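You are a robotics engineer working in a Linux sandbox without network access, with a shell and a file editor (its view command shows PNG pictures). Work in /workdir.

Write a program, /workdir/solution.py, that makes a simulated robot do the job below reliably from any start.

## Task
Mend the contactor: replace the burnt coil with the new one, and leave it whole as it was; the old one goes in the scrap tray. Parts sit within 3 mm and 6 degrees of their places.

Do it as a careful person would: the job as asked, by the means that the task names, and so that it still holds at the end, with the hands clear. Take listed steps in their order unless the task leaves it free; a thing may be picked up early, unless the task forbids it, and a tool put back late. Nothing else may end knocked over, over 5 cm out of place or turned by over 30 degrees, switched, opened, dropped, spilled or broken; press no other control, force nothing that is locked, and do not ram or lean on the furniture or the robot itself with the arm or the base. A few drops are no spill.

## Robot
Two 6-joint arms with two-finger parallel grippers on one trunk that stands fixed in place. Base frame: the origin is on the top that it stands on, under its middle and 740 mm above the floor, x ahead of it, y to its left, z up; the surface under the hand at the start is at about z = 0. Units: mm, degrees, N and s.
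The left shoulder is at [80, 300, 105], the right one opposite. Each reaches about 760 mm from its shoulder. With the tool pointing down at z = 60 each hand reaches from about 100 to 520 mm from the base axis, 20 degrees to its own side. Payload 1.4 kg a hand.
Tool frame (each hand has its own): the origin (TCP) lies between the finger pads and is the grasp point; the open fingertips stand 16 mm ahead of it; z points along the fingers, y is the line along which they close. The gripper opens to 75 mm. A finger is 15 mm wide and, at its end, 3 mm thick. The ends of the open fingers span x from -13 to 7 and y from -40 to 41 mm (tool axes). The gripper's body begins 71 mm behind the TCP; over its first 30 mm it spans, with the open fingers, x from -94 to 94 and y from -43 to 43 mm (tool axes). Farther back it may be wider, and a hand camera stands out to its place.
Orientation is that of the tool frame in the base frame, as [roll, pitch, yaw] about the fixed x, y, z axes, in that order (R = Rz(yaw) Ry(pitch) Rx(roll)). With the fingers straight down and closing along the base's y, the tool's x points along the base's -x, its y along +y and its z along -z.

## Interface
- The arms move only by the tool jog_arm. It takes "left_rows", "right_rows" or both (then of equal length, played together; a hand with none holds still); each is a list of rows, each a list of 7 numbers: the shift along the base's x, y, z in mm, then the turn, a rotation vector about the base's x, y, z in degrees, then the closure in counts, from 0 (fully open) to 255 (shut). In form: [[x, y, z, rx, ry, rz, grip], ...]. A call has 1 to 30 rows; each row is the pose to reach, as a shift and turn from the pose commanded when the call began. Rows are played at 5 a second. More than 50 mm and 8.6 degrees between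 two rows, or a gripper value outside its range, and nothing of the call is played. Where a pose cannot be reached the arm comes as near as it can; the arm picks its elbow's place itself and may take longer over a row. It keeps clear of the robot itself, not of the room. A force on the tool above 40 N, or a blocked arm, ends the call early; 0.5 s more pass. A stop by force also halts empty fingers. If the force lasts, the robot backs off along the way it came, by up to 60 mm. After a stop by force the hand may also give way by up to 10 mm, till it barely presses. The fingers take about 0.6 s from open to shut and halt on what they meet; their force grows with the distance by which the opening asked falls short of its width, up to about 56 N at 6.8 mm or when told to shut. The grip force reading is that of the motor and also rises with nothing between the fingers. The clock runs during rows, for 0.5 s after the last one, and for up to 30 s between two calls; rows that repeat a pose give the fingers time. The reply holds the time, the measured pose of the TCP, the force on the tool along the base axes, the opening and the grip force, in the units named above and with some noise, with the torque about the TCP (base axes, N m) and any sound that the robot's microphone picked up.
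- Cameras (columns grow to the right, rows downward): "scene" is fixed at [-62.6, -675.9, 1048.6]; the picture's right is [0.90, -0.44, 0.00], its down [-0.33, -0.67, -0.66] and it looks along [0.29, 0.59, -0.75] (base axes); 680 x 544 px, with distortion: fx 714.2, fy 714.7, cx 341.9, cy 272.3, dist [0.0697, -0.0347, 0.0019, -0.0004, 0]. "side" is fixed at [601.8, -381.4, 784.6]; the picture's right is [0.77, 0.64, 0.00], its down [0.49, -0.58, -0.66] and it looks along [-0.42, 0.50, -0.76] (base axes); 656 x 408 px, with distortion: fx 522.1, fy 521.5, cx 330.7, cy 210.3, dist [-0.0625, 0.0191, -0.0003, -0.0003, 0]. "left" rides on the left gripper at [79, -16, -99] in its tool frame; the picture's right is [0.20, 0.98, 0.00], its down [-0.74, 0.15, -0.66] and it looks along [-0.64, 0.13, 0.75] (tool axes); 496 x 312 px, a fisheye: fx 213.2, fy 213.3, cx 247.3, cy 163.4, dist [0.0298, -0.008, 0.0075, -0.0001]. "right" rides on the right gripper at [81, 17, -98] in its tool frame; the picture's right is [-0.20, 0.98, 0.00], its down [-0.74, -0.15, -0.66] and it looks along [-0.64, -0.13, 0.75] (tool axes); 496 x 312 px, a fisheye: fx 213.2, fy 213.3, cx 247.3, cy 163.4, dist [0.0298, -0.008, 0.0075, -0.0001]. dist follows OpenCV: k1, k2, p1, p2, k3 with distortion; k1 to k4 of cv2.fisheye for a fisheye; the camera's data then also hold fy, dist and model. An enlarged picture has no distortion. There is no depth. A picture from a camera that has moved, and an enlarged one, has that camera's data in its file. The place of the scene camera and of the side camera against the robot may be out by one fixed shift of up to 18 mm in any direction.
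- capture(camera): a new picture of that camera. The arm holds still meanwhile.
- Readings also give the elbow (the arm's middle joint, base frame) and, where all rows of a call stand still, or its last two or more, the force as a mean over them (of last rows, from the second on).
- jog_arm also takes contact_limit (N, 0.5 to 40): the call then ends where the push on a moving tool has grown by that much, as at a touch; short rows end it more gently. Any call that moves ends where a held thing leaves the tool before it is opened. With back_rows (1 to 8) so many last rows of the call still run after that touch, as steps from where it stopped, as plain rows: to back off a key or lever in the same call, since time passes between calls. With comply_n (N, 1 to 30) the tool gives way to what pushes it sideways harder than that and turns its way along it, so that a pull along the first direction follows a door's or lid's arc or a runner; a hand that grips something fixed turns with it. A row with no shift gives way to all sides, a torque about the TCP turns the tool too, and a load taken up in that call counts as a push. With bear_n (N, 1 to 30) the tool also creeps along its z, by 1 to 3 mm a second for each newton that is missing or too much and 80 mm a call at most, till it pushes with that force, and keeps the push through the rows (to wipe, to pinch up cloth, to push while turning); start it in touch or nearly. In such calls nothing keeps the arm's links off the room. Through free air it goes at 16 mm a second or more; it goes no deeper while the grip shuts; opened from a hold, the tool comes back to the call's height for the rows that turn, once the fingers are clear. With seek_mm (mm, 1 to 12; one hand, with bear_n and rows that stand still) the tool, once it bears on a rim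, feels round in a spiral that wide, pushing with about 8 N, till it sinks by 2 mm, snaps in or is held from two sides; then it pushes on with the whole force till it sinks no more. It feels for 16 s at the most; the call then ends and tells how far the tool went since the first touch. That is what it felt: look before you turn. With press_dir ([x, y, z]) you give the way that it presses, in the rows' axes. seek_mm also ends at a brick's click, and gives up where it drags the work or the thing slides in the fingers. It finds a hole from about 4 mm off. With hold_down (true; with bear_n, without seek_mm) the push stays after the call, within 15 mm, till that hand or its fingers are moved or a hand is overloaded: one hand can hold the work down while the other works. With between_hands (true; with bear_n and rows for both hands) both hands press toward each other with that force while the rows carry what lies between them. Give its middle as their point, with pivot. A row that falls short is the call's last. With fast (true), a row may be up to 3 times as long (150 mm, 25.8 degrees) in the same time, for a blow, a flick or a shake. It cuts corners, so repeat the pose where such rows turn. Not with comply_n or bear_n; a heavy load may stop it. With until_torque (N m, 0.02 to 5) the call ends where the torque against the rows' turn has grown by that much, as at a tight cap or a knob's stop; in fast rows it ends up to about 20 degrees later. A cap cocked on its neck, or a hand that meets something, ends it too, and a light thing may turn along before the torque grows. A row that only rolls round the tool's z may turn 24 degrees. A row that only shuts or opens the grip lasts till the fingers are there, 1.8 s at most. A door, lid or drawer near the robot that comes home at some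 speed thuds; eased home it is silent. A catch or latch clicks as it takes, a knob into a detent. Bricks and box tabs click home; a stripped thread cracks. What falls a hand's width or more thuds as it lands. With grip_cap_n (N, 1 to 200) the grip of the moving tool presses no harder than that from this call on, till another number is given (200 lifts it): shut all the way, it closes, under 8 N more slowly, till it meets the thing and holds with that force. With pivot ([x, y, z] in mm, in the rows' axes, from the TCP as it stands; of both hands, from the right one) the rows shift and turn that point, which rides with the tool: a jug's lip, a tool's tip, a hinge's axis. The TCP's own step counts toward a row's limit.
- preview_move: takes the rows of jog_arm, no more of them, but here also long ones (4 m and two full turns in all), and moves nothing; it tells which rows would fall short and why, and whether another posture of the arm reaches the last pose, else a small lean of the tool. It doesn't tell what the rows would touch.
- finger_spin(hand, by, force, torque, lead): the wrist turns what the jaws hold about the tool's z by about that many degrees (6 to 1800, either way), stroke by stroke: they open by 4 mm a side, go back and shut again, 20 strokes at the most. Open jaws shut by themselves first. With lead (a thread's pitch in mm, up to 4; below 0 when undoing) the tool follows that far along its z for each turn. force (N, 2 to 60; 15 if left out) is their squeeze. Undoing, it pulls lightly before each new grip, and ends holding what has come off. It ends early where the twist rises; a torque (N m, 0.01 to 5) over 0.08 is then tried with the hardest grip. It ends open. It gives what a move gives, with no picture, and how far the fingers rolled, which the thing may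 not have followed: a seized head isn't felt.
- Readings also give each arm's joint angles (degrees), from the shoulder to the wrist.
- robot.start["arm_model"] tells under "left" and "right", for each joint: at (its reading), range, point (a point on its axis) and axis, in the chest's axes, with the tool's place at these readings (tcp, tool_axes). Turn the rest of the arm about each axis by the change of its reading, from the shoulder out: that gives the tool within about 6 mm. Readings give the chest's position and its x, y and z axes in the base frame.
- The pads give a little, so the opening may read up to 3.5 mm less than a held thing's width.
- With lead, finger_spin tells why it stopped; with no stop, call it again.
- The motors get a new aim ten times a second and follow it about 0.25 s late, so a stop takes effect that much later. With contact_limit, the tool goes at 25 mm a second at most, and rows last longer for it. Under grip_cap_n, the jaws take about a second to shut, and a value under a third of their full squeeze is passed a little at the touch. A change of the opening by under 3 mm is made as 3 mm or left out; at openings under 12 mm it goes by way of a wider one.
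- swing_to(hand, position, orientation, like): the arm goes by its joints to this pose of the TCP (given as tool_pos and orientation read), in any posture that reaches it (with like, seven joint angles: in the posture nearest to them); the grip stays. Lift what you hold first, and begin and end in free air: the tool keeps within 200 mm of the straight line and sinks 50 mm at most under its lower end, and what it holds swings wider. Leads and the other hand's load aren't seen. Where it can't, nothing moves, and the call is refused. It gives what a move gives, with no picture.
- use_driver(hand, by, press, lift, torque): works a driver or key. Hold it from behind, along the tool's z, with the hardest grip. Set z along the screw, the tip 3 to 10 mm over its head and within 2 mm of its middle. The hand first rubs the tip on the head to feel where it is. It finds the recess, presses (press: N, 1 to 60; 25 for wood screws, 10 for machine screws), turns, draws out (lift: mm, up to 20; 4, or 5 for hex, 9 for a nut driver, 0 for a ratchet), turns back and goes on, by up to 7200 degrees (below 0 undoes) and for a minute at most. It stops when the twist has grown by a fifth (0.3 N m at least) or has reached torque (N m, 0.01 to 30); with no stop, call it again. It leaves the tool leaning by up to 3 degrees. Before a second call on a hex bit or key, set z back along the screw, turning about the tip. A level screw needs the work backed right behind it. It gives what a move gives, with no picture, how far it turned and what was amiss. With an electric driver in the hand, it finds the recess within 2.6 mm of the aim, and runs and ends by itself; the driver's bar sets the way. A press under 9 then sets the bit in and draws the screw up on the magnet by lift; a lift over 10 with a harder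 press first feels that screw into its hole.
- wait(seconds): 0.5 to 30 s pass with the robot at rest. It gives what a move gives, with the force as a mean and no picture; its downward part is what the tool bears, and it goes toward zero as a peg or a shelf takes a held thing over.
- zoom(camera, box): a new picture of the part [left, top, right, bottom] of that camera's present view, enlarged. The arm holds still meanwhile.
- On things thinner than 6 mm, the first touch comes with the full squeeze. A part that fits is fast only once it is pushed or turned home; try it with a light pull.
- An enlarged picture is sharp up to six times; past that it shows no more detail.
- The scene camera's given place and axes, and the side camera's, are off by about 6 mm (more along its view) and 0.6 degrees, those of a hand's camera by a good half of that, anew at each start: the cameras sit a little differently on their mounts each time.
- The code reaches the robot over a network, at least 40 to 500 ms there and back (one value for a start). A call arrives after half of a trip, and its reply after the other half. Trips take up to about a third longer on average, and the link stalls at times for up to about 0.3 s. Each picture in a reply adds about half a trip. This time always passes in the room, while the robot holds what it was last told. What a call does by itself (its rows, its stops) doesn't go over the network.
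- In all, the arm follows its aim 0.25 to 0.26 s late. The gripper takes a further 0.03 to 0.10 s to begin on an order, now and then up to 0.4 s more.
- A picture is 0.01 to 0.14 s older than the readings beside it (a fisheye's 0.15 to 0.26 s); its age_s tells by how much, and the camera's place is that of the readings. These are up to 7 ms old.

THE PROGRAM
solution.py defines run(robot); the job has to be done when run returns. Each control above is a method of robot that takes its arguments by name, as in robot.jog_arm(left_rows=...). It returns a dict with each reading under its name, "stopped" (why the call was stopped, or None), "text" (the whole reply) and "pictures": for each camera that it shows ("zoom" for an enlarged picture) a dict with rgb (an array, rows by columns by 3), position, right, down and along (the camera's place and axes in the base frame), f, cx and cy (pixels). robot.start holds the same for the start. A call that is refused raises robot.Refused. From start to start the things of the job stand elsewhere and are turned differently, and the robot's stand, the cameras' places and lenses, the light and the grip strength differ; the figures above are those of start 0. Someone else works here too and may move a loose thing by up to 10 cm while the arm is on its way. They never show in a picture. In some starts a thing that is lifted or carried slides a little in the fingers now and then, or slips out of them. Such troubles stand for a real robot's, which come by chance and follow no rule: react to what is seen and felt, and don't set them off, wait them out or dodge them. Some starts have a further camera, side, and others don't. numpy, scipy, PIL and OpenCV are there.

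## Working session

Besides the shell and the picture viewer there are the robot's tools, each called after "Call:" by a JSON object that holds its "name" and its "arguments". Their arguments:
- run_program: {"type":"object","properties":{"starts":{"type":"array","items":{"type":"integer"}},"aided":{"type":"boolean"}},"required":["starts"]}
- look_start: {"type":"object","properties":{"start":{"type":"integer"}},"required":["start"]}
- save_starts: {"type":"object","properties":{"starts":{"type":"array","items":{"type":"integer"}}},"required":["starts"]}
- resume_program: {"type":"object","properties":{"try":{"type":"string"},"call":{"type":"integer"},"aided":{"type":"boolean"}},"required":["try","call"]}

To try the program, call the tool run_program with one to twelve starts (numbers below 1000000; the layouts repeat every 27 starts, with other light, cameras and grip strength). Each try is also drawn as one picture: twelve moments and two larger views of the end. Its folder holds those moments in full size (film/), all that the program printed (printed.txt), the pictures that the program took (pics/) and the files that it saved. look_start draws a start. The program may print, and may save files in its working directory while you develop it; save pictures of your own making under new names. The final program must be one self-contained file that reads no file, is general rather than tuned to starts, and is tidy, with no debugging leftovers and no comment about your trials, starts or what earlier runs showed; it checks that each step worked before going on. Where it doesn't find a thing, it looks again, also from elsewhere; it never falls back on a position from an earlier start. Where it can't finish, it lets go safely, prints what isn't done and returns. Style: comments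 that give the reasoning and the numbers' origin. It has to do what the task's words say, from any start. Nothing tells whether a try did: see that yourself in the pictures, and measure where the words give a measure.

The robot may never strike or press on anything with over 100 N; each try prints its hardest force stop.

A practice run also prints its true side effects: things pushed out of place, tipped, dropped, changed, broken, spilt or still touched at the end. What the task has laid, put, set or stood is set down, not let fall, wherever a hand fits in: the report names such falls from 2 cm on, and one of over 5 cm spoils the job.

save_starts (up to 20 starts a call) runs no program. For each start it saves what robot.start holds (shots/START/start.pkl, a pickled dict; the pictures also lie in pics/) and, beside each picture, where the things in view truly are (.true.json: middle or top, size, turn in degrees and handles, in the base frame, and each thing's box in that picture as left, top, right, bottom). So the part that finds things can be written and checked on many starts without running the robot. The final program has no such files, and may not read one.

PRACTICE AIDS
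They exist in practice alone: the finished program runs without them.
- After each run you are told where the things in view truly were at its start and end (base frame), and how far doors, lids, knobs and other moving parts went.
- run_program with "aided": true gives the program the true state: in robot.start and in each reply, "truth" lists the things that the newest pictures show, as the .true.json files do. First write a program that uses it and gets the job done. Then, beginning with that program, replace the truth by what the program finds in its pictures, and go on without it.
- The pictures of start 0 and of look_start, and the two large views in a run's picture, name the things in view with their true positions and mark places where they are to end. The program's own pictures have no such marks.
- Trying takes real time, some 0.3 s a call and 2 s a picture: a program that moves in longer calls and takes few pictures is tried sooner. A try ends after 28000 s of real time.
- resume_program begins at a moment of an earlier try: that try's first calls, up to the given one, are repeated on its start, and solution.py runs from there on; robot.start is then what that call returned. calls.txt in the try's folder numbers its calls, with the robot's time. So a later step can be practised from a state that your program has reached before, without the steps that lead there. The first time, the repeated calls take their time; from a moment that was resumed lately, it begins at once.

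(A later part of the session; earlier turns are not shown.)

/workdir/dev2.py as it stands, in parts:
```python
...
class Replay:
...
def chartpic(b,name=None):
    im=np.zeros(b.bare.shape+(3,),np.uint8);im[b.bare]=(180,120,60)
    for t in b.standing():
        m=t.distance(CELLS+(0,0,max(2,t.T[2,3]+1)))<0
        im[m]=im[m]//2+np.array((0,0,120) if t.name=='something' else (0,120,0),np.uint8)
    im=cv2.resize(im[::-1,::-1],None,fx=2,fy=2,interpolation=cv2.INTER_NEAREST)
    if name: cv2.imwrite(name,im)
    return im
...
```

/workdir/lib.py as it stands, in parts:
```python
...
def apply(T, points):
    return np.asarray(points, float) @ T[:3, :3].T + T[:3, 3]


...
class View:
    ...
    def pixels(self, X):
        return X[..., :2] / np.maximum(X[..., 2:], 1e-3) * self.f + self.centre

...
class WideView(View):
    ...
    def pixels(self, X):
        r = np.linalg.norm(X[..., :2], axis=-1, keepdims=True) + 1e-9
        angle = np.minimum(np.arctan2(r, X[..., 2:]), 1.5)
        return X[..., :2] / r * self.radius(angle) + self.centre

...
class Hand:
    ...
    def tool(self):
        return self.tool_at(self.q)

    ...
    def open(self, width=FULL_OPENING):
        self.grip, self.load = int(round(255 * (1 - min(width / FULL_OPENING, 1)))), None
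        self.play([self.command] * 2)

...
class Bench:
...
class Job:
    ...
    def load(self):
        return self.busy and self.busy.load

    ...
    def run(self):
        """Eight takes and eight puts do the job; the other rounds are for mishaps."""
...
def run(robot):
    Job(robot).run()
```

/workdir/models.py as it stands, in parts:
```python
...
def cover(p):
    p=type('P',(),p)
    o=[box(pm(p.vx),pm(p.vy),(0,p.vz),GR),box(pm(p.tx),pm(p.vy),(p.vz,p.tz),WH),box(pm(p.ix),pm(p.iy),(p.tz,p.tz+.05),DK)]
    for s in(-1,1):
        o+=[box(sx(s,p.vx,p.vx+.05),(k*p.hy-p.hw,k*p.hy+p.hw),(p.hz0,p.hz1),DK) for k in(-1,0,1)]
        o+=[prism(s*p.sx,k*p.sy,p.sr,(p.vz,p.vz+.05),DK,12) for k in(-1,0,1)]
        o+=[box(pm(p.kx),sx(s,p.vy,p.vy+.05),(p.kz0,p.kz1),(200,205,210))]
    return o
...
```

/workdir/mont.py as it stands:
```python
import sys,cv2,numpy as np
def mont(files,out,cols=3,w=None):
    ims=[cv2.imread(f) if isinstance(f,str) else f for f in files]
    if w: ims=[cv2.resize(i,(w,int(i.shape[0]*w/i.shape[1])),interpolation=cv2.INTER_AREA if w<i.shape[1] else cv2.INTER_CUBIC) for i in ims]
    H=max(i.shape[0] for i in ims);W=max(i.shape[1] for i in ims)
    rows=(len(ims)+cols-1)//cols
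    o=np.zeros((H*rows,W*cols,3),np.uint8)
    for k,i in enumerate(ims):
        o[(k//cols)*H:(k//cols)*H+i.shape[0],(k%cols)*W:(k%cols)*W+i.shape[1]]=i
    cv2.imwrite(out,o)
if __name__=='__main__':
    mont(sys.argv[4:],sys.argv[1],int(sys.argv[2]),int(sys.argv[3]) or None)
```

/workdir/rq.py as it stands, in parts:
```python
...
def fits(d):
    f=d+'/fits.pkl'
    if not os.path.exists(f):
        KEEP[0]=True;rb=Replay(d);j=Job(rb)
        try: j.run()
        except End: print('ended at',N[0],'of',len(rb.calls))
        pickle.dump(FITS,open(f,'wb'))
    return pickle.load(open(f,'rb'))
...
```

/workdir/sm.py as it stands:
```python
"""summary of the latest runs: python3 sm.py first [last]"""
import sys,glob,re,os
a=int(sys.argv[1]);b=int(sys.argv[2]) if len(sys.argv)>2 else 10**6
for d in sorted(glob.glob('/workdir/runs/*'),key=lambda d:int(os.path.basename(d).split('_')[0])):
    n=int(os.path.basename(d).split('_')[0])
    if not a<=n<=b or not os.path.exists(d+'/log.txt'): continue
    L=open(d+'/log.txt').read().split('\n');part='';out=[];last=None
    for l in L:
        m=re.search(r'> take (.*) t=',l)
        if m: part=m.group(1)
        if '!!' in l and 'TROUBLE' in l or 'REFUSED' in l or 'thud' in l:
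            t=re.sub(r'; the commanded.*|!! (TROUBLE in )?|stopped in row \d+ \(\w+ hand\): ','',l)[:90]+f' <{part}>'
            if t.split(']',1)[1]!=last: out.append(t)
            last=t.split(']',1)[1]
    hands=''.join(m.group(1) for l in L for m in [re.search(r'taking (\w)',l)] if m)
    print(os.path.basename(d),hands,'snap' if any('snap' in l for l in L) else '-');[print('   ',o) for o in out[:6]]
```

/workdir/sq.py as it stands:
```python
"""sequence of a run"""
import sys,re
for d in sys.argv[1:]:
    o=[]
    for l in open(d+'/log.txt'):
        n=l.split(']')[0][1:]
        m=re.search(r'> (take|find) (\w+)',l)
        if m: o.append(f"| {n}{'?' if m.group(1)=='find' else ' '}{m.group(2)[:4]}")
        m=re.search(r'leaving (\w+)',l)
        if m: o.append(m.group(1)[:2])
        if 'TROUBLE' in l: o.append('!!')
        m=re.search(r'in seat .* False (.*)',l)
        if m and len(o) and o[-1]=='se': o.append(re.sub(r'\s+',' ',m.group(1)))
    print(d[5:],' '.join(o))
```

Call:
{"name": "run_program", "arguments": {"starts": [35,37,38,40,42,43,44,45,46,36,27,30]}}

```text
start 35: the program ran to its end; ended at 706 s after 405 calls; force stops 0; side effects: none; picture: runs/031_start35/film.png
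truly, at the start (base frame, mm): new coil middle [215.0, 145.0, 16.0], turned 87.0 degrees; contactor cover middle [250.0, 30.0, 69.0], turned -90.0 degrees; scrap tray top [346.0, -267.0, 3.0], turned -77.0 degrees; scrap tray middle [346.0, -267.0, 18.0], turned -77.0 degrees; leaflet middle [486.0, 91.0, 133.0], turned -86.0 degrees; green coil middle [100.0, -430.0, 25.0], turned 9.0 degrees
truly, at the end (base frame, mm): new coil middle [249.0, 29.0, 36.0], turned 90.0 degrees; return spring middle [249.0, 30.0, 58.0], turned -91.0 degrees; contactor cover middle [250.0, 30.0, 69.0], turned -90.0 degrees; burnt coil middle [345.0, -268.0, 20.0], turned -93.0 degrees; scrap tray top [346.0, -267.0, 3.0], turned -77.0 degrees; green coil middle [100.0, -430.0, 25.0], turned 9.0 degrees; scrap tray middle [346.0, -267.0, 18.0], turned -77.0 degrees
The contactor is mended, and the burnt coil is in the scrap tray.

start 37: the program ran to its end; ended at 637 s after 370 calls; force stops 0; side effects: none; picture: runs/031_start37/film.png
truly, at the start (base frame, mm): new coil middle [200.0, 164.0, 16.0], turned 39.0 degrees; contactor cover middle [350.0, 130.0, 69.0], turned -90.0 degrees; scrap tray top [312.0, -106.0, 3.0], turned -123.0 degrees; green coil middle [200.0, -330.0, 25.0], turned 9.0 degrees; scrap tray middle [312.0, -106.0, 18.0], turned -123.0 degrees; leaflet middle [598.0, 149.0, 133.0], turned -84.0 degrees
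truly, at the end (base frame, mm): new coil middle [351.0, 129.0, 36.0], turned -90.0 degrees; return spring middle [351.0, 130.0, 58.0], turned -88.0 degrees; contactor cover middle [350.0, 130.0, 69.0], turned -90.0 degrees; burnt coil middle [313.0, -104.0, 20.0], turned -151.0 degrees; scrap tray top [312.0, -106.0, 3.0], turned -123.0 degrees; green coil middle [200.0, -330.0, 25.0], turned 9.0 degrees; scrap tray middle [312.0, -106.0, 18.0], turned -123.0 degrees
The contactor is mended, and the burnt coil is in the scrap tray.

start 38: the program ran to its end; ended at 579 s after 349 calls; force stops 0; side effects: none; picture: runs/031_start38/film.png
truly, at the start (base frame, mm): new coil middle [270.0, 220.0, 16.0], turned 146.0 degrees; contactor cover middle [300.0, -20.0, 69.0], turned -90.0 degrees; scrap tray top [358.0, -297.0, 3.0], turned -118.0 degrees; scrap tray middle [358.0, -297.0, 18.0], turned -118.0 degrees; leaflet middle [563.0, 49.0, 133.0], turned -95.0 degrees; green coil middle [150.0, -480.0, 25.0], turned 9.0 degrees
truly, at the end (base frame, mm): new coil middle [301.0, -19.0, 36.0], turned 90.0 degrees; return spring middle [301.0, -19.0, 58.0], turned -90.0 degrees; contact carrier middle [300.0, -20.0, 79.0], turned -90.0 degrees; contactor cover middle [300.0, -20.0, 69.0], turned -90.0 degrees; burnt coil middle [358.0, -296.0, 20.0], turned -91.0 degrees; scrap tray top [358.0, -297.0, 3.0], turned -118.0 degrees; green coil middle [150.0, -480.0, 25.0], turned 9.0 degrees; scrap tray middle [358.0, -297.0, 18.0], turned -118.0 degrees
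The contactor is mended, and the burnt coil is in the scrap tray.

start 40: the program ran to its end; ended at 638 s after 362 calls; force stops 0; side effects: none; picture: runs/031_start40/film.png
truly, at the start (base frame, mm): new coil middle [437.0, 80.0, 16.0], turned 6.0 degrees; contactor cover middle [350.0, 80.0, 69.0], turned -90.0 degrees; scrap tray top [298.0, -142.0, 3.0], turned -67.0 degrees; scrap tray middle [298.0, -142.0, 18.0], turned -67.0 degrees; green coil middle [200.0, -380.0, 25.0], turned 9.0 degrees; leaflet middle [615.0, 168.0, 133.0], turned -91.0 degrees
truly, at the end (base frame, mm): new coil middle [351.0, 79.0, 36.0], turned -90.0 degrees; contactor cover middle [350.0, 80.0, 69.0], turned -90.0 degrees; burnt coil middle [299.0, -142.0, 20.0], turned -149.0 degrees; scrap tray top [298.0, -142.0, 3.0], turned -67.0 degrees; green coil middle [200.0, -380.0, 25.0], turned 9.0 degrees; scrap tray middle [298.0, -142.0, 18.0], turned -67.0 degrees
The contactor is mended, and the burnt coil is in the scrap tray.

start 42: the program ran to its end; ended at 633 s after 343 calls; force stops 0; side effects: none; picture: runs/031_start42/film.png
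truly, at the start (base frame, mm): new coil middle [273.0, 35.0, 16.0], turned 122.0 degrees; contactor cover middle [350.0, -70.0, 69.0], turned -90.0 degrees; scrap tray top [317.0, -212.0, 3.0], turned -88.0 degrees; scrap tray middle [317.0, -212.0, 18.0], turned -88.0 degrees; leaflet middle [589.0, -162.0, 133.0], turned -86.0 degrees; green coil middle [200.0, -530.0, 25.0], turned 9.0 degrees
truly, at the end (base frame, mm): new coil middle [351.0, -69.0, 36.0], turned 90.0 degrees; contactor cover middle [350.0, -70.0, 69.0], turned -90.0 degrees; burnt coil middle [316.0, -212.0, 20.0], turned -59.0 degrees; scrap tray top [317.0, -212.0, 3.0], turned -88.0 degrees; green coil middle [200.0, -530.0, 25.0], turned 9.0 degrees; scrap tray middle [317.0, -212.0, 18.0], turned -88.0 degrees
The contactor is mended, and the burnt coil is in the scrap tray.

start 43: the program ran to its end; ended at 598 s after 369 calls; force stops 0; side effects: none; picture: runs/031_start43/film.png
truly, at the start (base frame, mm): new coil middle [357.0, 138.0, 16.0], turned -105.0 degrees; contactor cover middle [350.0, -20.0, 69.0], turned -90.0 degrees; scrap tray top [464.0, -321.0, 3.0], turned -126.0 degrees; scrap tray middle [464.0, -321.0, 18.0], turned -126.0 degrees; leaflet middle [540.0, 108.0, 133.0], turned -85.0 degrees; green coil middle [200.0, -480.0, 25.0], turned 9.0 degrees
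truly, at the end (base frame, mm): new coil middle [351.0, -19.0, 36.0], turned -90.0 degrees; contactor cover middle [350.0, -20.0, 69.0], turned -90.0 degrees; burnt coil middle [464.0, -320.0, 20.0], turned -89.0 degrees; scrap tray top [464.0, -321.0, 3.0], turned -126.0 degrees; green coil middle [200.0, -480.0, 25.0], turned 9.0 degrees; scrap tray middle [464.0, -321.0, 18.0], turned -126.0 degrees
The contactor is mended, and the burnt coil is in the scrap tray.

start 44: the program ran to its end; ended at 703 s after 340 calls; force stops 0; side effects: none; picture: runs/031_start44/film.png
truly, at the start (base frame, mm): new coil middle [322.0, 100.0, 16.0], turned 112.0 degrees; contactor cover middle [350.0, -20.0, 69.0], turned -90.0 degrees; scrap tray top [311.0, -299.0, 3.0], turned -69.0 degrees; scrap tray middle [311.0, -299.0, 18.0], turned -69.0 degrees; leaflet middle [532.0, 43.0, 133.0], turned -93.0 degrees; green coil middle [200.0, -480.0, 25.0], turned 9.0 degrees
truly, at the end (base frame, mm): new coil middle [351.0, -19.0, 36.0], turned 90.0 degrees; contactor cover middle [350.0, -20.0, 69.0], turned -90.0 degrees; burnt coil middle [310.0, -298.0, 20.0], turned -89.0 degrees; scrap tray top [311.0, -299.0, 3.0], turned -69.0 degrees; green coil middle [200.0, -480.0, 25.0], turned 9.0 degrees; scrap tray middle [311.0, -299.0, 18.0], turned -69.0 degrees
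The contactor is mended, and the burnt coil is in the scrap tray.

start 45: the program ran to its end; ended at 639 s after 345 calls; force stops 0; side effects: none; picture: runs/031_start45/film.png
truly, at the start (base frame, mm): new coil middle [369.0, 79.0, 16.0], turned -155.0 degrees; contactor cover middle [350.0, -20.0, 69.0], turned -90.0 degrees; scrap tray top [312.0, -243.0, 3.0], turned -56.0 degrees; scrap tray middle [312.0, -243.0, 18.0], turned -56.0 degrees; leaflet middle [606.0, -134.0, 133.0], turned -92.0 degrees; green coil middle [200.0, -480.0, 25.0], turned 9.0 degrees
truly, at the end (base frame, mm): new coil middle [351.0, -19.0, 36.0], turned -90.0 degrees; contactor cover middle [350.0, -20.0, 69.0], turned -90.0 degrees; burnt coil middle [310.0, -244.0, 20.0], turned -61.0 degrees; scrap tray top [312.0, -243.0, 3.0], turned -56.0 degrees; green coil middle [200.0, -480.0, 25.0], turned 9.0 degrees; scrap tray middle [312.0, -243.0, 18.0], turned -56.0 degrees
The contactor is mended, and the burnt coil is in the scrap tray.

start 46: the program ran to its end; ended at 642 s after 391 calls; force stops 0; side effects: none; picture: runs/031_start46/film.png
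truly, at the start (base frame, mm): new coil middle [221.0, 170.0, 16.0], turned -17.0 degrees; contactor cover middle [300.0, 80.0, 69.0], turned -90.0 degrees; scrap tray top [339.0, -93.0, 3.0], turned -74.0 degrees; scrap tray middle [339.0, -93.0, 18.0], turned -74.0 degrees; green coil middle [150.0, -380.0, 25.0], turned 9.0 degrees; leaflet middle [526.0, 46.0, 133.0], turned -91.0 degrees
truly, at the end (base frame, mm): new coil middle [301.0, 79.0, 36.0], turned 90.0 degrees; contactor cover middle [300.0, 80.0, 69.0], turned -90.0 degrees; burnt coil middle [339.0, -92.0, 20.0], turned -147.0 degrees; scrap tray top [339.0, -93.0, 3.0], turned -74.0 degrees; green coil middle [150.0, -380.0, 25.0], turned 9.0 degrees
The contactor is mended, and the burnt coil is in the scrap tray.

start 36: the program ran to its end; ended at 635 s after 351 calls; force stops 0; side effects: none; picture: runs/031_start36/film.png
truly, at the start (base frame, mm): new coil middle [206.0, 229.0, 16.0], turned 37.0 degrees; contactor cover middle [250.0, -20.0, 69.0], turned -90.0 degrees; scrap tray top [304.0, -253.0, 3.0], turned -83.0 degrees; scrap tray middle [304.0, -253.0, 18.0], turned -83.0 degrees; leaflet middle [516.0, 13.0, 133.0], turned -87.0 degrees; green coil middle [100.0, -480.0, 25.0], turned 9.0 degrees
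truly, at the end (base frame, mm): new coil middle [251.0, -19.0, 36.0], turned 90.0 degrees; return spring middle [251.0, -20.0, 58.0], turned -92.0 degrees; contact carrier middle [250.0, -20.0, 79.0], turned -91.0 degrees; contactor cover middle [250.0, -20.0, 69.0], turned -90.0 degrees; burnt coil middle [303.0, -252.0, 20.0], turned -92.0 degrees; scrap tray top [304.0, -253.0, 3.0], turned -83.0 degrees; green coil middle [100.0, -480.0, 25.0], turned 9.0 degrees; scrap tray middle [304.0, -253.0, 18.0], turned -83.0 degrees
The contactor is mended, and the burnt coil is in the scrap tray.

start 27: the program ran to its end; ended at 910 s after 440 calls; force stops 0; side effects: none; picture: runs/031_start27/film.png
truly, at the start (base frame, mm): new coil middle [371.0, 173.0, 16.0], turned 78.0 degrees; contactor cover middle [300.0, 80.0, 69.0], turned -90.0 degrees; scrap tray top [285.0, -127.0, 3.0], turned -109.0 degrees; scrap tray middle [285.0, -127.0, 18.0], turned -109.0 degrees; leaflet middle [567.0, 107.0, 133.0], turned -88.0 degrees; green coil middle [150.0, -380.0, 25.0], turned 9.0 degrees
truly, at the end (base frame, mm): new coil middle [301.0, 79.0, 36.0], turned 90.0 degrees; return spring middle [301.0, 80.0, 58.0], turned -87.0 degrees; contactor cover middle [300.0, 80.0, 69.0], turned 90.0 degrees; burnt coil middle [285.0, -126.0, 20.0], turned -149.0 degrees; scrap tray top [285.0, -127.0, 3.0], turned -109.0 degrees; green coil middle [150.0, -380.0, 25.0], turned 9.0 degrees; scrap tray middle [285.0, -127.0, 18.0], turned -109.0 degrees
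The contactor is mended, and the burnt coil is in the scrap tray.

start 30: the program ran to its end; ended at 696 s after 395 calls; force stops 0; side effects: none; picture: runs/031_start30/film.png
truly, at the start (base frame, mm): new coil middle [272.0, 251.0, 16.0], turned 92.0 degrees; contactor cover middle [300.0, -20.0, 69.0], turned -90.0 degrees; scrap tray top [250.0, -314.0, 3.0], turned -107.0 degrees; scrap tray middle [250.0, -314.0, 18.0], turned -107.0 degrees; leaflet middle [551.0, 82.0, 133.0], turned -88.0 degrees; green coil middle [150.0, -480.0, 25.0], turned 9.0 degrees
truly, at the end (base frame, mm): new coil middle [301.0, -19.0, 36.0], turned 90.0 degrees; return spring middle [301.0, -20.0, 58.0], turned -91.0 degrees; contact carrier middle [299.0, -21.0, 79.0], turned -90.0 degrees; contactor cover middle [300.0, -20.0, 69.0], turned -90.0 degrees; burnt coil middle [243.0, -308.0, 20.0], turned -32.0 degrees; scrap tray top [252.0, -311.0, 3.0], turned -107.0 degrees; green coil middle [150.0, -480.0, 25.0], turned 9.0 degrees; scrap tray middle [252.0, -311.0, 18.0], turned -107.0 degrees
The contactor is mended, and the burnt coil is in the scrap tray.
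```

```bash
cd /workdir; python3 sm.py 31; python3 sq.py runs/031*
```

```text
031_start42 rrrrrrrr snap
031_start35 lllrrllrll snap
031_start40 lllllrlll snap
031_start45 lrrrlrrl snap
031_start30 lrrrrllrrl snap
031_start46 llllrlllll snap
    [188] carry: the held thing left the tool <new coil seat>
031_start36 rlrrllrlr snap
031_start38 lrrrrrrl snap
031_start43 rrrrlrrrr snap
031_start27 llllllll snap
    [68] carry: the held thing left the tool <cover table>
031_start37 llllrlll snap
031_start44 lrrrlrrl snap
031_start27 | 31?scra | 42?new | 48 cove ta !! | 71?cove | 178 carr ta | 204 spri ta | 234 burn tr | 265 new se | 306 spri se | 338 carr se | 382 cove se se
031_start30 | 31?scra | 40?new | 45 cove ta | 79 carr ta | 109 spri ta | 141 burn ta | 181 burn tr | 213 new | 217?new | 223 new se | 263 spri se | 295 carr se | 338 cove se
031_start35 | 31?scra | 42?new | 48 cove ta | 79 carr ta | 109 spri ta | 137 burn tr | 166 new se | 201 spri ta | 236 spri se | 270?spri | 276 spri se | 317 carr se | 358 cove se
031_start36 | 31?scra | 35?new | 40 cove ta | 71 carr ta | 103 spri ta | 134 burn tr | 163 new ta | 191 new se | 233 spri se | 267 carr se | 308 cove se
031_start37 | 32?scra | 43?new | 49 cove ta | 83 carr ta ta | 114 spri ta | 141 burn tr | 174 new se | 244 spri se | 282 carr se | 319 cove se
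031_start38 | 31?scra | 40?new | 45 cove ta | 79 carr ta | 109 spri ta | 137 burn tr | 166 new se | 201 spri se | 238 carr se | 277 cove se
031_start40 | 31?scra | 42?new | 48 cove ta | 80 carr ta | 111 spri ta | 143 burn tr | 168 new ta | 197 new se | 242 spri se | 277 carr se | 316 cove se
031_start42 | 32?scra | 43?new | 49 cove ta | 84 carr ta | 114 spri ta | 145 burn tr | 171 new se | 209 spri se | 240 carr se | 294 cove se
031_start43 | 31?scra | 41?new | 47 cove ta | 79 carr ta | 107 spri ta | 134 burn tr | 162 new se | 209 spri ta | 246 spri se | 282 carr se | 328 cove se
031_start44 | 31?scra | 40?new | 45 cove ta | 76 carr ta | 107 spri ta | 136 burn tr | 166 new se | 214 spri se | 250 carr se | 291 cove se
031_start45 | 31?scra | 40?new | 45 cove ta | 75 carr ta | 108 spri ta | 142 burn tr | 169 new se | 220 spri se | 256 carr se | 297 cove se
031_start46 | 31?scra | 42?new | 48 cove ta | 81 carr ta | 110 spri ta | 141 burn tr | 169 new se !! | 191?new | 194 new ta | 227 new se | 278 spri se | 312 carr se | 348 cove se
```

```bash
cd /workdir && awk -F'[][]' '$2>=60 && $2<=178' runs/031_start27/log.txt | cut -c1-170 | grep -v "nudge\|gap\|route\|steer" | awk '/fit/{q=$4; if(c!=$1){if(c)print c,n,"fits best",b; c=$1;n=0;b=""}; n++; if(q>b)b=q" "$3;next}{print}' | grep -v "best q=0.[89].* BASE" | head -90; grep -n "cover" runs/031_start27/log.txt | tail -8 | cut -c1-150
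```

```text
[62]   shut w 55.7
[63]   straight l to [310.7  89.1  90.7] short [-0.1  0.1  6.6 -0.1 -0.  -0. ] F [-0.5  0.2 -4.7] w 55.7
[64]   bear [0. 0. 6.] z 84.3 lean 0.5 F [-0.1  0.  -7.9] M [-0.27, -0.12, -0.09]
[65] !! jog_arm None ['heard: pop']
[65]   bear [0. 0. 9.] z 91.1 lean 0.6 F [ 0.4 -0.7 -4.4] M [0.02, 0.08, 0.02]
[66]   straight l to [310.7  89.1 178.7] short [ 0.3 -1.6  2.  -0.5 -0.4 -0. ] F [ 1.1  0.2 -0.7] w 55.7
[67] > put left table t=166.2
[67]   lacking 0
[67]   leaving table [358. 436.   0.   0.   0.  30.] q=[-23.   6. 114.  48.  92.   7.] hold=[ -6.1  -0.4  59.   -0.  -15.   -0.5]
[68] !! jog_arm stopped in row 26 (left hand): the held thing left the tool; the commanded pose is now the measured one []
[68] !! TROUBLE in carry: stopped in row 26 (left hand): the held thing left the tool; the commanded pose is now the measured one
[68] > recover  t=173.1
[71]   rise to 150.4 got 151.2 slack 17.9
[71] > find cover t=178.0
[71] > pick_out left cover   t=178.0
[73] > pick_out left cover    t=183.3
[67] 2 fits best q=0.96 COVER
[89] > pick_out left cover    t=220.5
[92] > pick_out left cover    t=224.8
[96] > pick_out right cover    t=237.5
[98] > pick_out right cover    t=243.3
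[101] > pick_out left cover    t=250.3
[104] > pick_out left cover    t=257.0
[108] > pick_out right cover    t=279.1
[110] > pick_out right cover    t=287.3
[133] > pick_out left cover    t=342.9
[136] > pick_out left cover    t=348.0
[137] 4 fits best q=0.27 COVER
[139] > pick_out left cover    t=353.1
[142] > pick_out left cover    t=358.5
[147] > pick_out right cover    t=373.9
[150] > pick_out right cover    t=379.3
[152] > pick_out right cover    t=386.7
[155] > pick_out right cover    t=391.0
[157] > pick_out right cover    t=396.9
[158] 4 fits best q=0.13 COVER
[162] > pick_out left cover    t=409.9
[166] > pick_out right cover    t=423.4
[163] 4 fits best q=0.15 COVER
[167] 4 fits best q=0.03 COVER
[171] > pick_out left cover    t=436.4
[173] > pick_out left cover    t=444.4
[172] 4 fits best q=0.16 COVER
[176] > pick_out left cover    t=452.0
[177] 20 fits best q=0.93 COVER
[178] > take carrier table t=452.0
[178]   taking left q=[37. 21. 88. 73. 90. 37.] grasp=[-4.  0. 37.  0. -0.  0.] w=40 (45, 30, 60)
[178]   in seat carrier True [ 0. -0.  0.  0.  0.  0.]
195:[171] > pick_out left cover    t=436.4
201:[173] > pick_out left cover    t=444.4
204:[176] > pick_out left cover    t=452.0
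493:[382] > take cover seat t=806.9
500:[387] > steer left cover    t=821.4
544:[412] > steer left cover    t=865.7
552:[417] > steer left cover    t=871.7
580:[439]   in seat cover True [ 0.3  0.   0.5 -0.   0.  -0. ]
```

View /workdir/runs/031_start27/film.png

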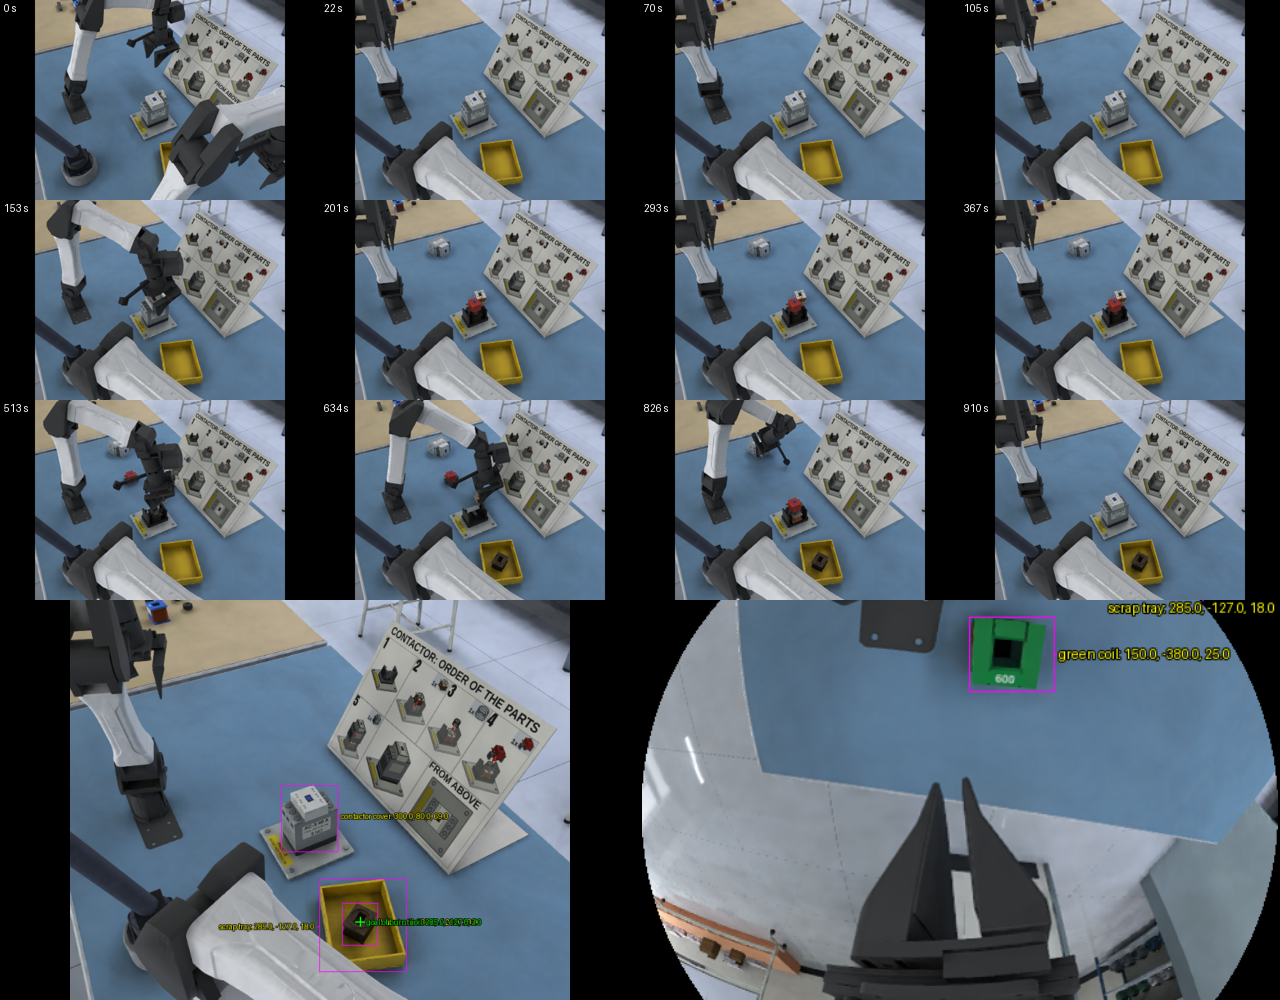

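```bash
cd /workdir && timeout 560 python3 rq.py runs/031_start27 COVER 51p 177p 385p 387p 412p 439p; grep "fit COVER" runs/031_start27/log.txt | awk '{print $1}' | uniq | tr '\n' ' '
```

```text
The contactor is mended, and the burnt coil is in the scrap tray.
[51] [54] [59] [61] [67] [137] [158] [163] [167] [172] [177] [178] [385] [388] [391] [393] [398] [401] [403] [408] [411] [413] [417] [418] [421] [423] [433] [439] 
```

View /workdir/v/a.png

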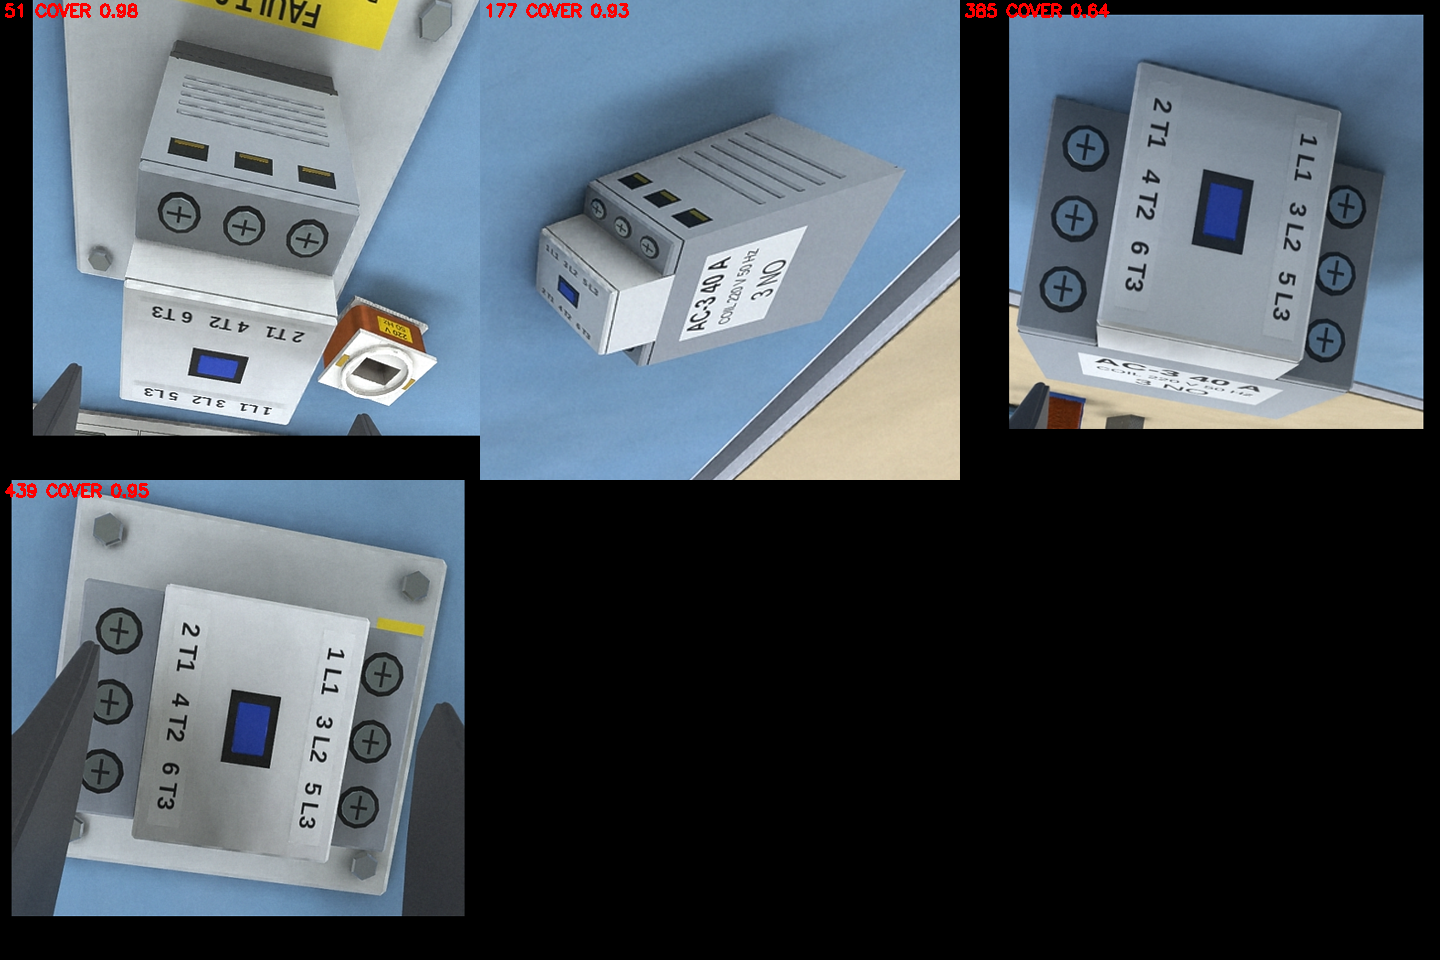

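```bash
cd /workdir && cat > t51.py <<'E'
from rq import *
TOP=np.stack(np.meshgrid(np.arange(-22,22.1,0.4),np.arange(-27.2,27.3,0.4),[89]),-1)[:,:,0]
def ink(f):
    v=f['view'];uv=v.pixels(apply(f['T'],TOP)).astype(np.float32)
    g=cv2.remap(v.smooth[...,1],uv[...,0],uv[...,1],cv2.INTER_LINEAR)+1
    k=np.minimum(cv2.GaussianBlur(g,(0,0),1)/cv2.GaussianBlur(g,(0,0),5),1);k[:,32:-32]=1
    return k,g
ims=[]
for r in ('031_start27','029_start0','029_start3'):
    G={}
    for f in fits('runs/'+r):
        if f['name']=='COVER' and f['q']>.6: G[f['call']]=f
    C=sorted(G);ref=ink(G[C[0]])[0][4:-4,4:-4];o=[]
    for c in C:
        k,g=ink(G[c]);s=[cv2.matchTemplate(np.rot90(k,t).copy(),ref,cv2.TM_CCOEFF_NORMED).max() for t in(0,2)]
        o.append(f'{c}:{s[0]:.2f}/{s[1]:.2f}')
        if r=='031_start27': ims.append(cv2.cvtColor(np.clip(g,0,255).astype(np.uint8),cv2.COLOR_GRAY2BGR))
    print(r,' '.join(o))
mont(ims,'v/a.png',11)
E
python3 t51.py; cat > t49.py <<'E'
from dev2 import *
rb=Replay('runs/031_start27',until=179);j=Job(rb)
ims=[];_c=Bench.chart
def chart(b):
    r=_c(b)
    if N[0]>68: print(N[0],len(b.sights),[c[:2].round().tolist() for c in r]);ims.append(chartpic(b))
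    return r
Bench.chart=chart
_s=Job.pick_out
def po(s,h,t,c,reach,th=True):
    r=_s(s,h,t,c,reach,th)
    if N[0]>68: print('  po',N[0],h.name[0],h.tool[:3,3].round(),c[:2].round(),reach,th,r)
    return r
Job.pick_out=po
try: j.run()
except End: pass
print(j.bench.cover.middle)
cv2.imwrite('v/b.png',np.hstack(ims[:2]))
E
timeout 500 python3 t49.py
```

```text
031_start27 51:1.00/0.77 54:0.94/0.78 59:0.94/0.77 61:0.93/0.77 67:0.91/0.76 177:0.85/0.77 178:0.89/0.78 385:0.78/0.98 388:0.78/0.96 391:0.77/0.94 393:0.77/0.94 398:0.78/0.94 401:0.78/0.96 403:0.78/0.95 408:0.76/0.98 411:0.78/0.98 413:0.77/0.98 417:0.77/0.98 418:0.77/0.98 421:0.77/0.98 423:0.77/0.98 433:0.77/0.98 439:0.78/0.98
029_start0 47:1.00/0.65 50:0.93/0.74 52:0.91/0.74 59:0.86/0.72 61:0.91/0.71 63:0.89/0.70 75:0.99/0.66 306:0.99/0.68 309:0.93/0.71 314:0.93/0.72 319:0.92/0.71 321:0.92/0.71 323:0.91/0.72 324:0.91/0.72 327:0.91/0.73 329:0.92/0.73 340:0.91/0.73 346:0.99/0.64
029_start3 47:1.00/0.78 50:0.95/0.78 55:0.95/0.79 58:0.94/0.79 65:0.94/0.79 67:0.97/0.76 69:0.96/0.76 81:0.99/0.77 504:0.99/0.77 507:0.96/0.77 512:0.96/0.77 516:0.93/0.75 518:0.93/0.76 520:0.92/0.76 521:0.92/0.76 526:0.92/0.78 528:0.92/0.78 530:0.92/0.78 541:0.93/0.78 547:1.00/0.78
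  po 72 l [352. 373. 151.] [357. 376.] 75 True False
  po 74 l [232. 379. 166.] [357. 376.] 110 True False
87 4 [[173.0, -373.0], [377.0, 582.0]]
  po 90 l [233. 377. 165.] [377. 582.] 55 False False
  po 93 l [243. 153. 192.] [309.  89.] 55 False False
  po 97 r [ 244. -147.  190.] [ 297. -120.] 55 False False
  po 99 r [ 230. -359.  164.] [ 173. -373.] 55 False False
  po 102 l [233. 377. 165.] [377. 582.] 55 True False
  po 105 l [243. 153. 191.] [309.  89.] 55 True False
  po 109 r [ 242. -146.  189.] [ 297. -120.] 55 True False
  po 111 r [ 229. -358.  163.] [ 173. -373.] 55 True False
131 10 [[79.0, -589.0], [140.0, -470.0], [160.0, -385.0], [377.0, 584.0]]
  po 134 l [237. 376. 165.] [377. 584.] 55 False False
  po 137 l [244. 310. 166.] [377. 584.] 55 False False
  po 140 l [242. 154. 191.] [309.  89.] 55 False False
  po 143 l [234. 195. 187.] [309.  89.] 55 False False
  po 148 r [ 242. -147.  189.] [ 297. -120.] 55 False False
  po 151 r [ 234. -184.  183.] [ 297. -120.] 55 False False
  po 153 r [ 221. -354.  164.] [ 160. -385.] 55 False False
  po 156 r [ 243. -145.  188.] [ 160. -385.] 55 False False
  po 158 r [ 222. -352.  163.] [ 140. -470.] 55 False False
  po 163 l [233. 194. 187.] [ 140. -470.] 55 False False
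  po 167 r [ 221. -351.  164.] [  79. -589.] 55 False False
  po 172 l [233. 196. 187.] [  79. -589.] 55 False False
  po 174 l [235. 377. 166.] [377. 584.] 55 True False
  po 178 l [245. 308. 166.] [377. 584.] 55 True True
178 10 [[79.0, -589.0], [140.0, -470.0], [160.0, -385.0]]
[378.96 573.57  29.12]
```

View /workdir/v/a.png

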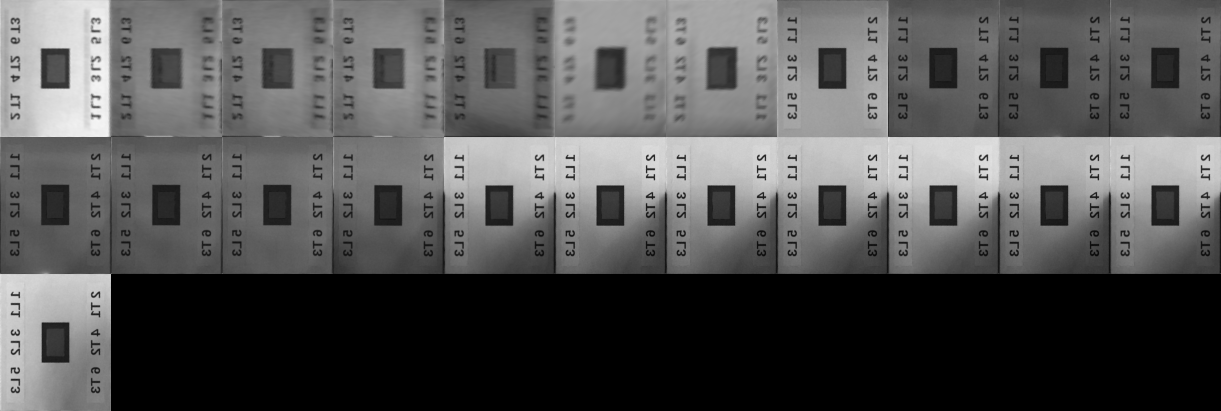

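View /workdir/v/b.png

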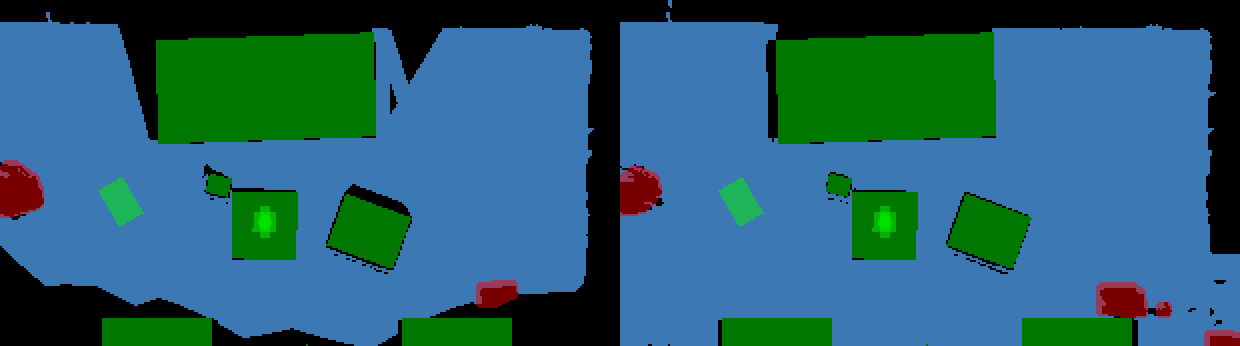

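```bash
cd /workdir && ls runs/031_start27/pics | sed -n 1,200p | tr '\n' ' ' | cut -c1-1500; python3 - <<'E'
import pickle,glob,os,cv2,numpy as np
from dv import mont
d='runs/031_start27'
st,calls=pickle.load(open(d+'/calls.pkl','rb'))
files=[f for f in sorted(glob.glob(d+'/pics/*.png'),key=lambda f:int(os.path.basename(f).split('_')[0])) if '/000_' not in f]
m={};i=0
for n,(name,k,r) in enumerate(calls,1):
    for p in r['pictures']: m[n]=files[i];i+=1
ims=[cv2.resize(cv2.imread(m[n]),(400,400)) for n in (72,74,102,137,174,177)]
mont(ims,'v/a.png',3)
E
```

```text
000_left.json 000_left.png 000_right.json 000_right.png 000_scene.json 000_scene.png 000_side.json 000_side.png 002_zoom.json 002_zoom.png 008_zoom.json 008_zoom.png 015_left.json 015_left.png 016_zoom.json 016_zoom.png 017_zoom.json 017_zoom.png 022_right.json 022_right.png 023_zoom.json 023_zoom.png 024_zoom.json 024_zoom.png 029_zoom.json 029_zoom.png 030_left.json 030_left.png 032_zoom.json 032_zoom.png 033_left.json 033_left.png 038_zoom.json 038_zoom.png 039_right.json 039_right.png 041_zoom.json 041_zoom.png 042_right.json 042_right.png 048_zoom.json 048_zoom.png 049_zoom.json 049_zoom.png 055_zoom.json 055_zoom.png 056_zoom.json 056_zoom.png 057_zoom.json 057_zoom.png 063_zoom.json 063_zoom.png 064_zoom.json 064_zoom.png 065_zoom.json 065_zoom.png 069_zoom.json 069_zoom.png 073_zoom.json 073_zoom.png 078_zoom.json 078_zoom.png 081_zoom.json 081_zoom.png 088_zoom.json 088_zoom.png 094_zoom.json 094_zoom.png 096_zoom.json 096_zoom.png 099_zoom.json 099_zoom.png 100_left.json 100_left.png 102_zoom.json 102_zoom.png 103_left.json 103_left.png 107_zoom.json 107_zoom.png 108_right.json 108_right.png 110_zoom.json 110_zoom.png 111_right.json 111_right.png 115_zoom.json 115_zoom.png 118_zoom.json 118_zoom.png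 119_zoom.json 119_zoom.png 123_zoom.json 123_zoom.png 124_zoom.json 124_zoom.png 126_zoom.json 126_zoom.png 130_zoom.json 130_zoom.png 132_zoom.json 132_zoom.png 133_zoom.json 133_zoom.png 137_zoom.json 137_zoom.png 138_zoom.json 138_zoom.png 140_zoom.json 140_zoom.png 1
```

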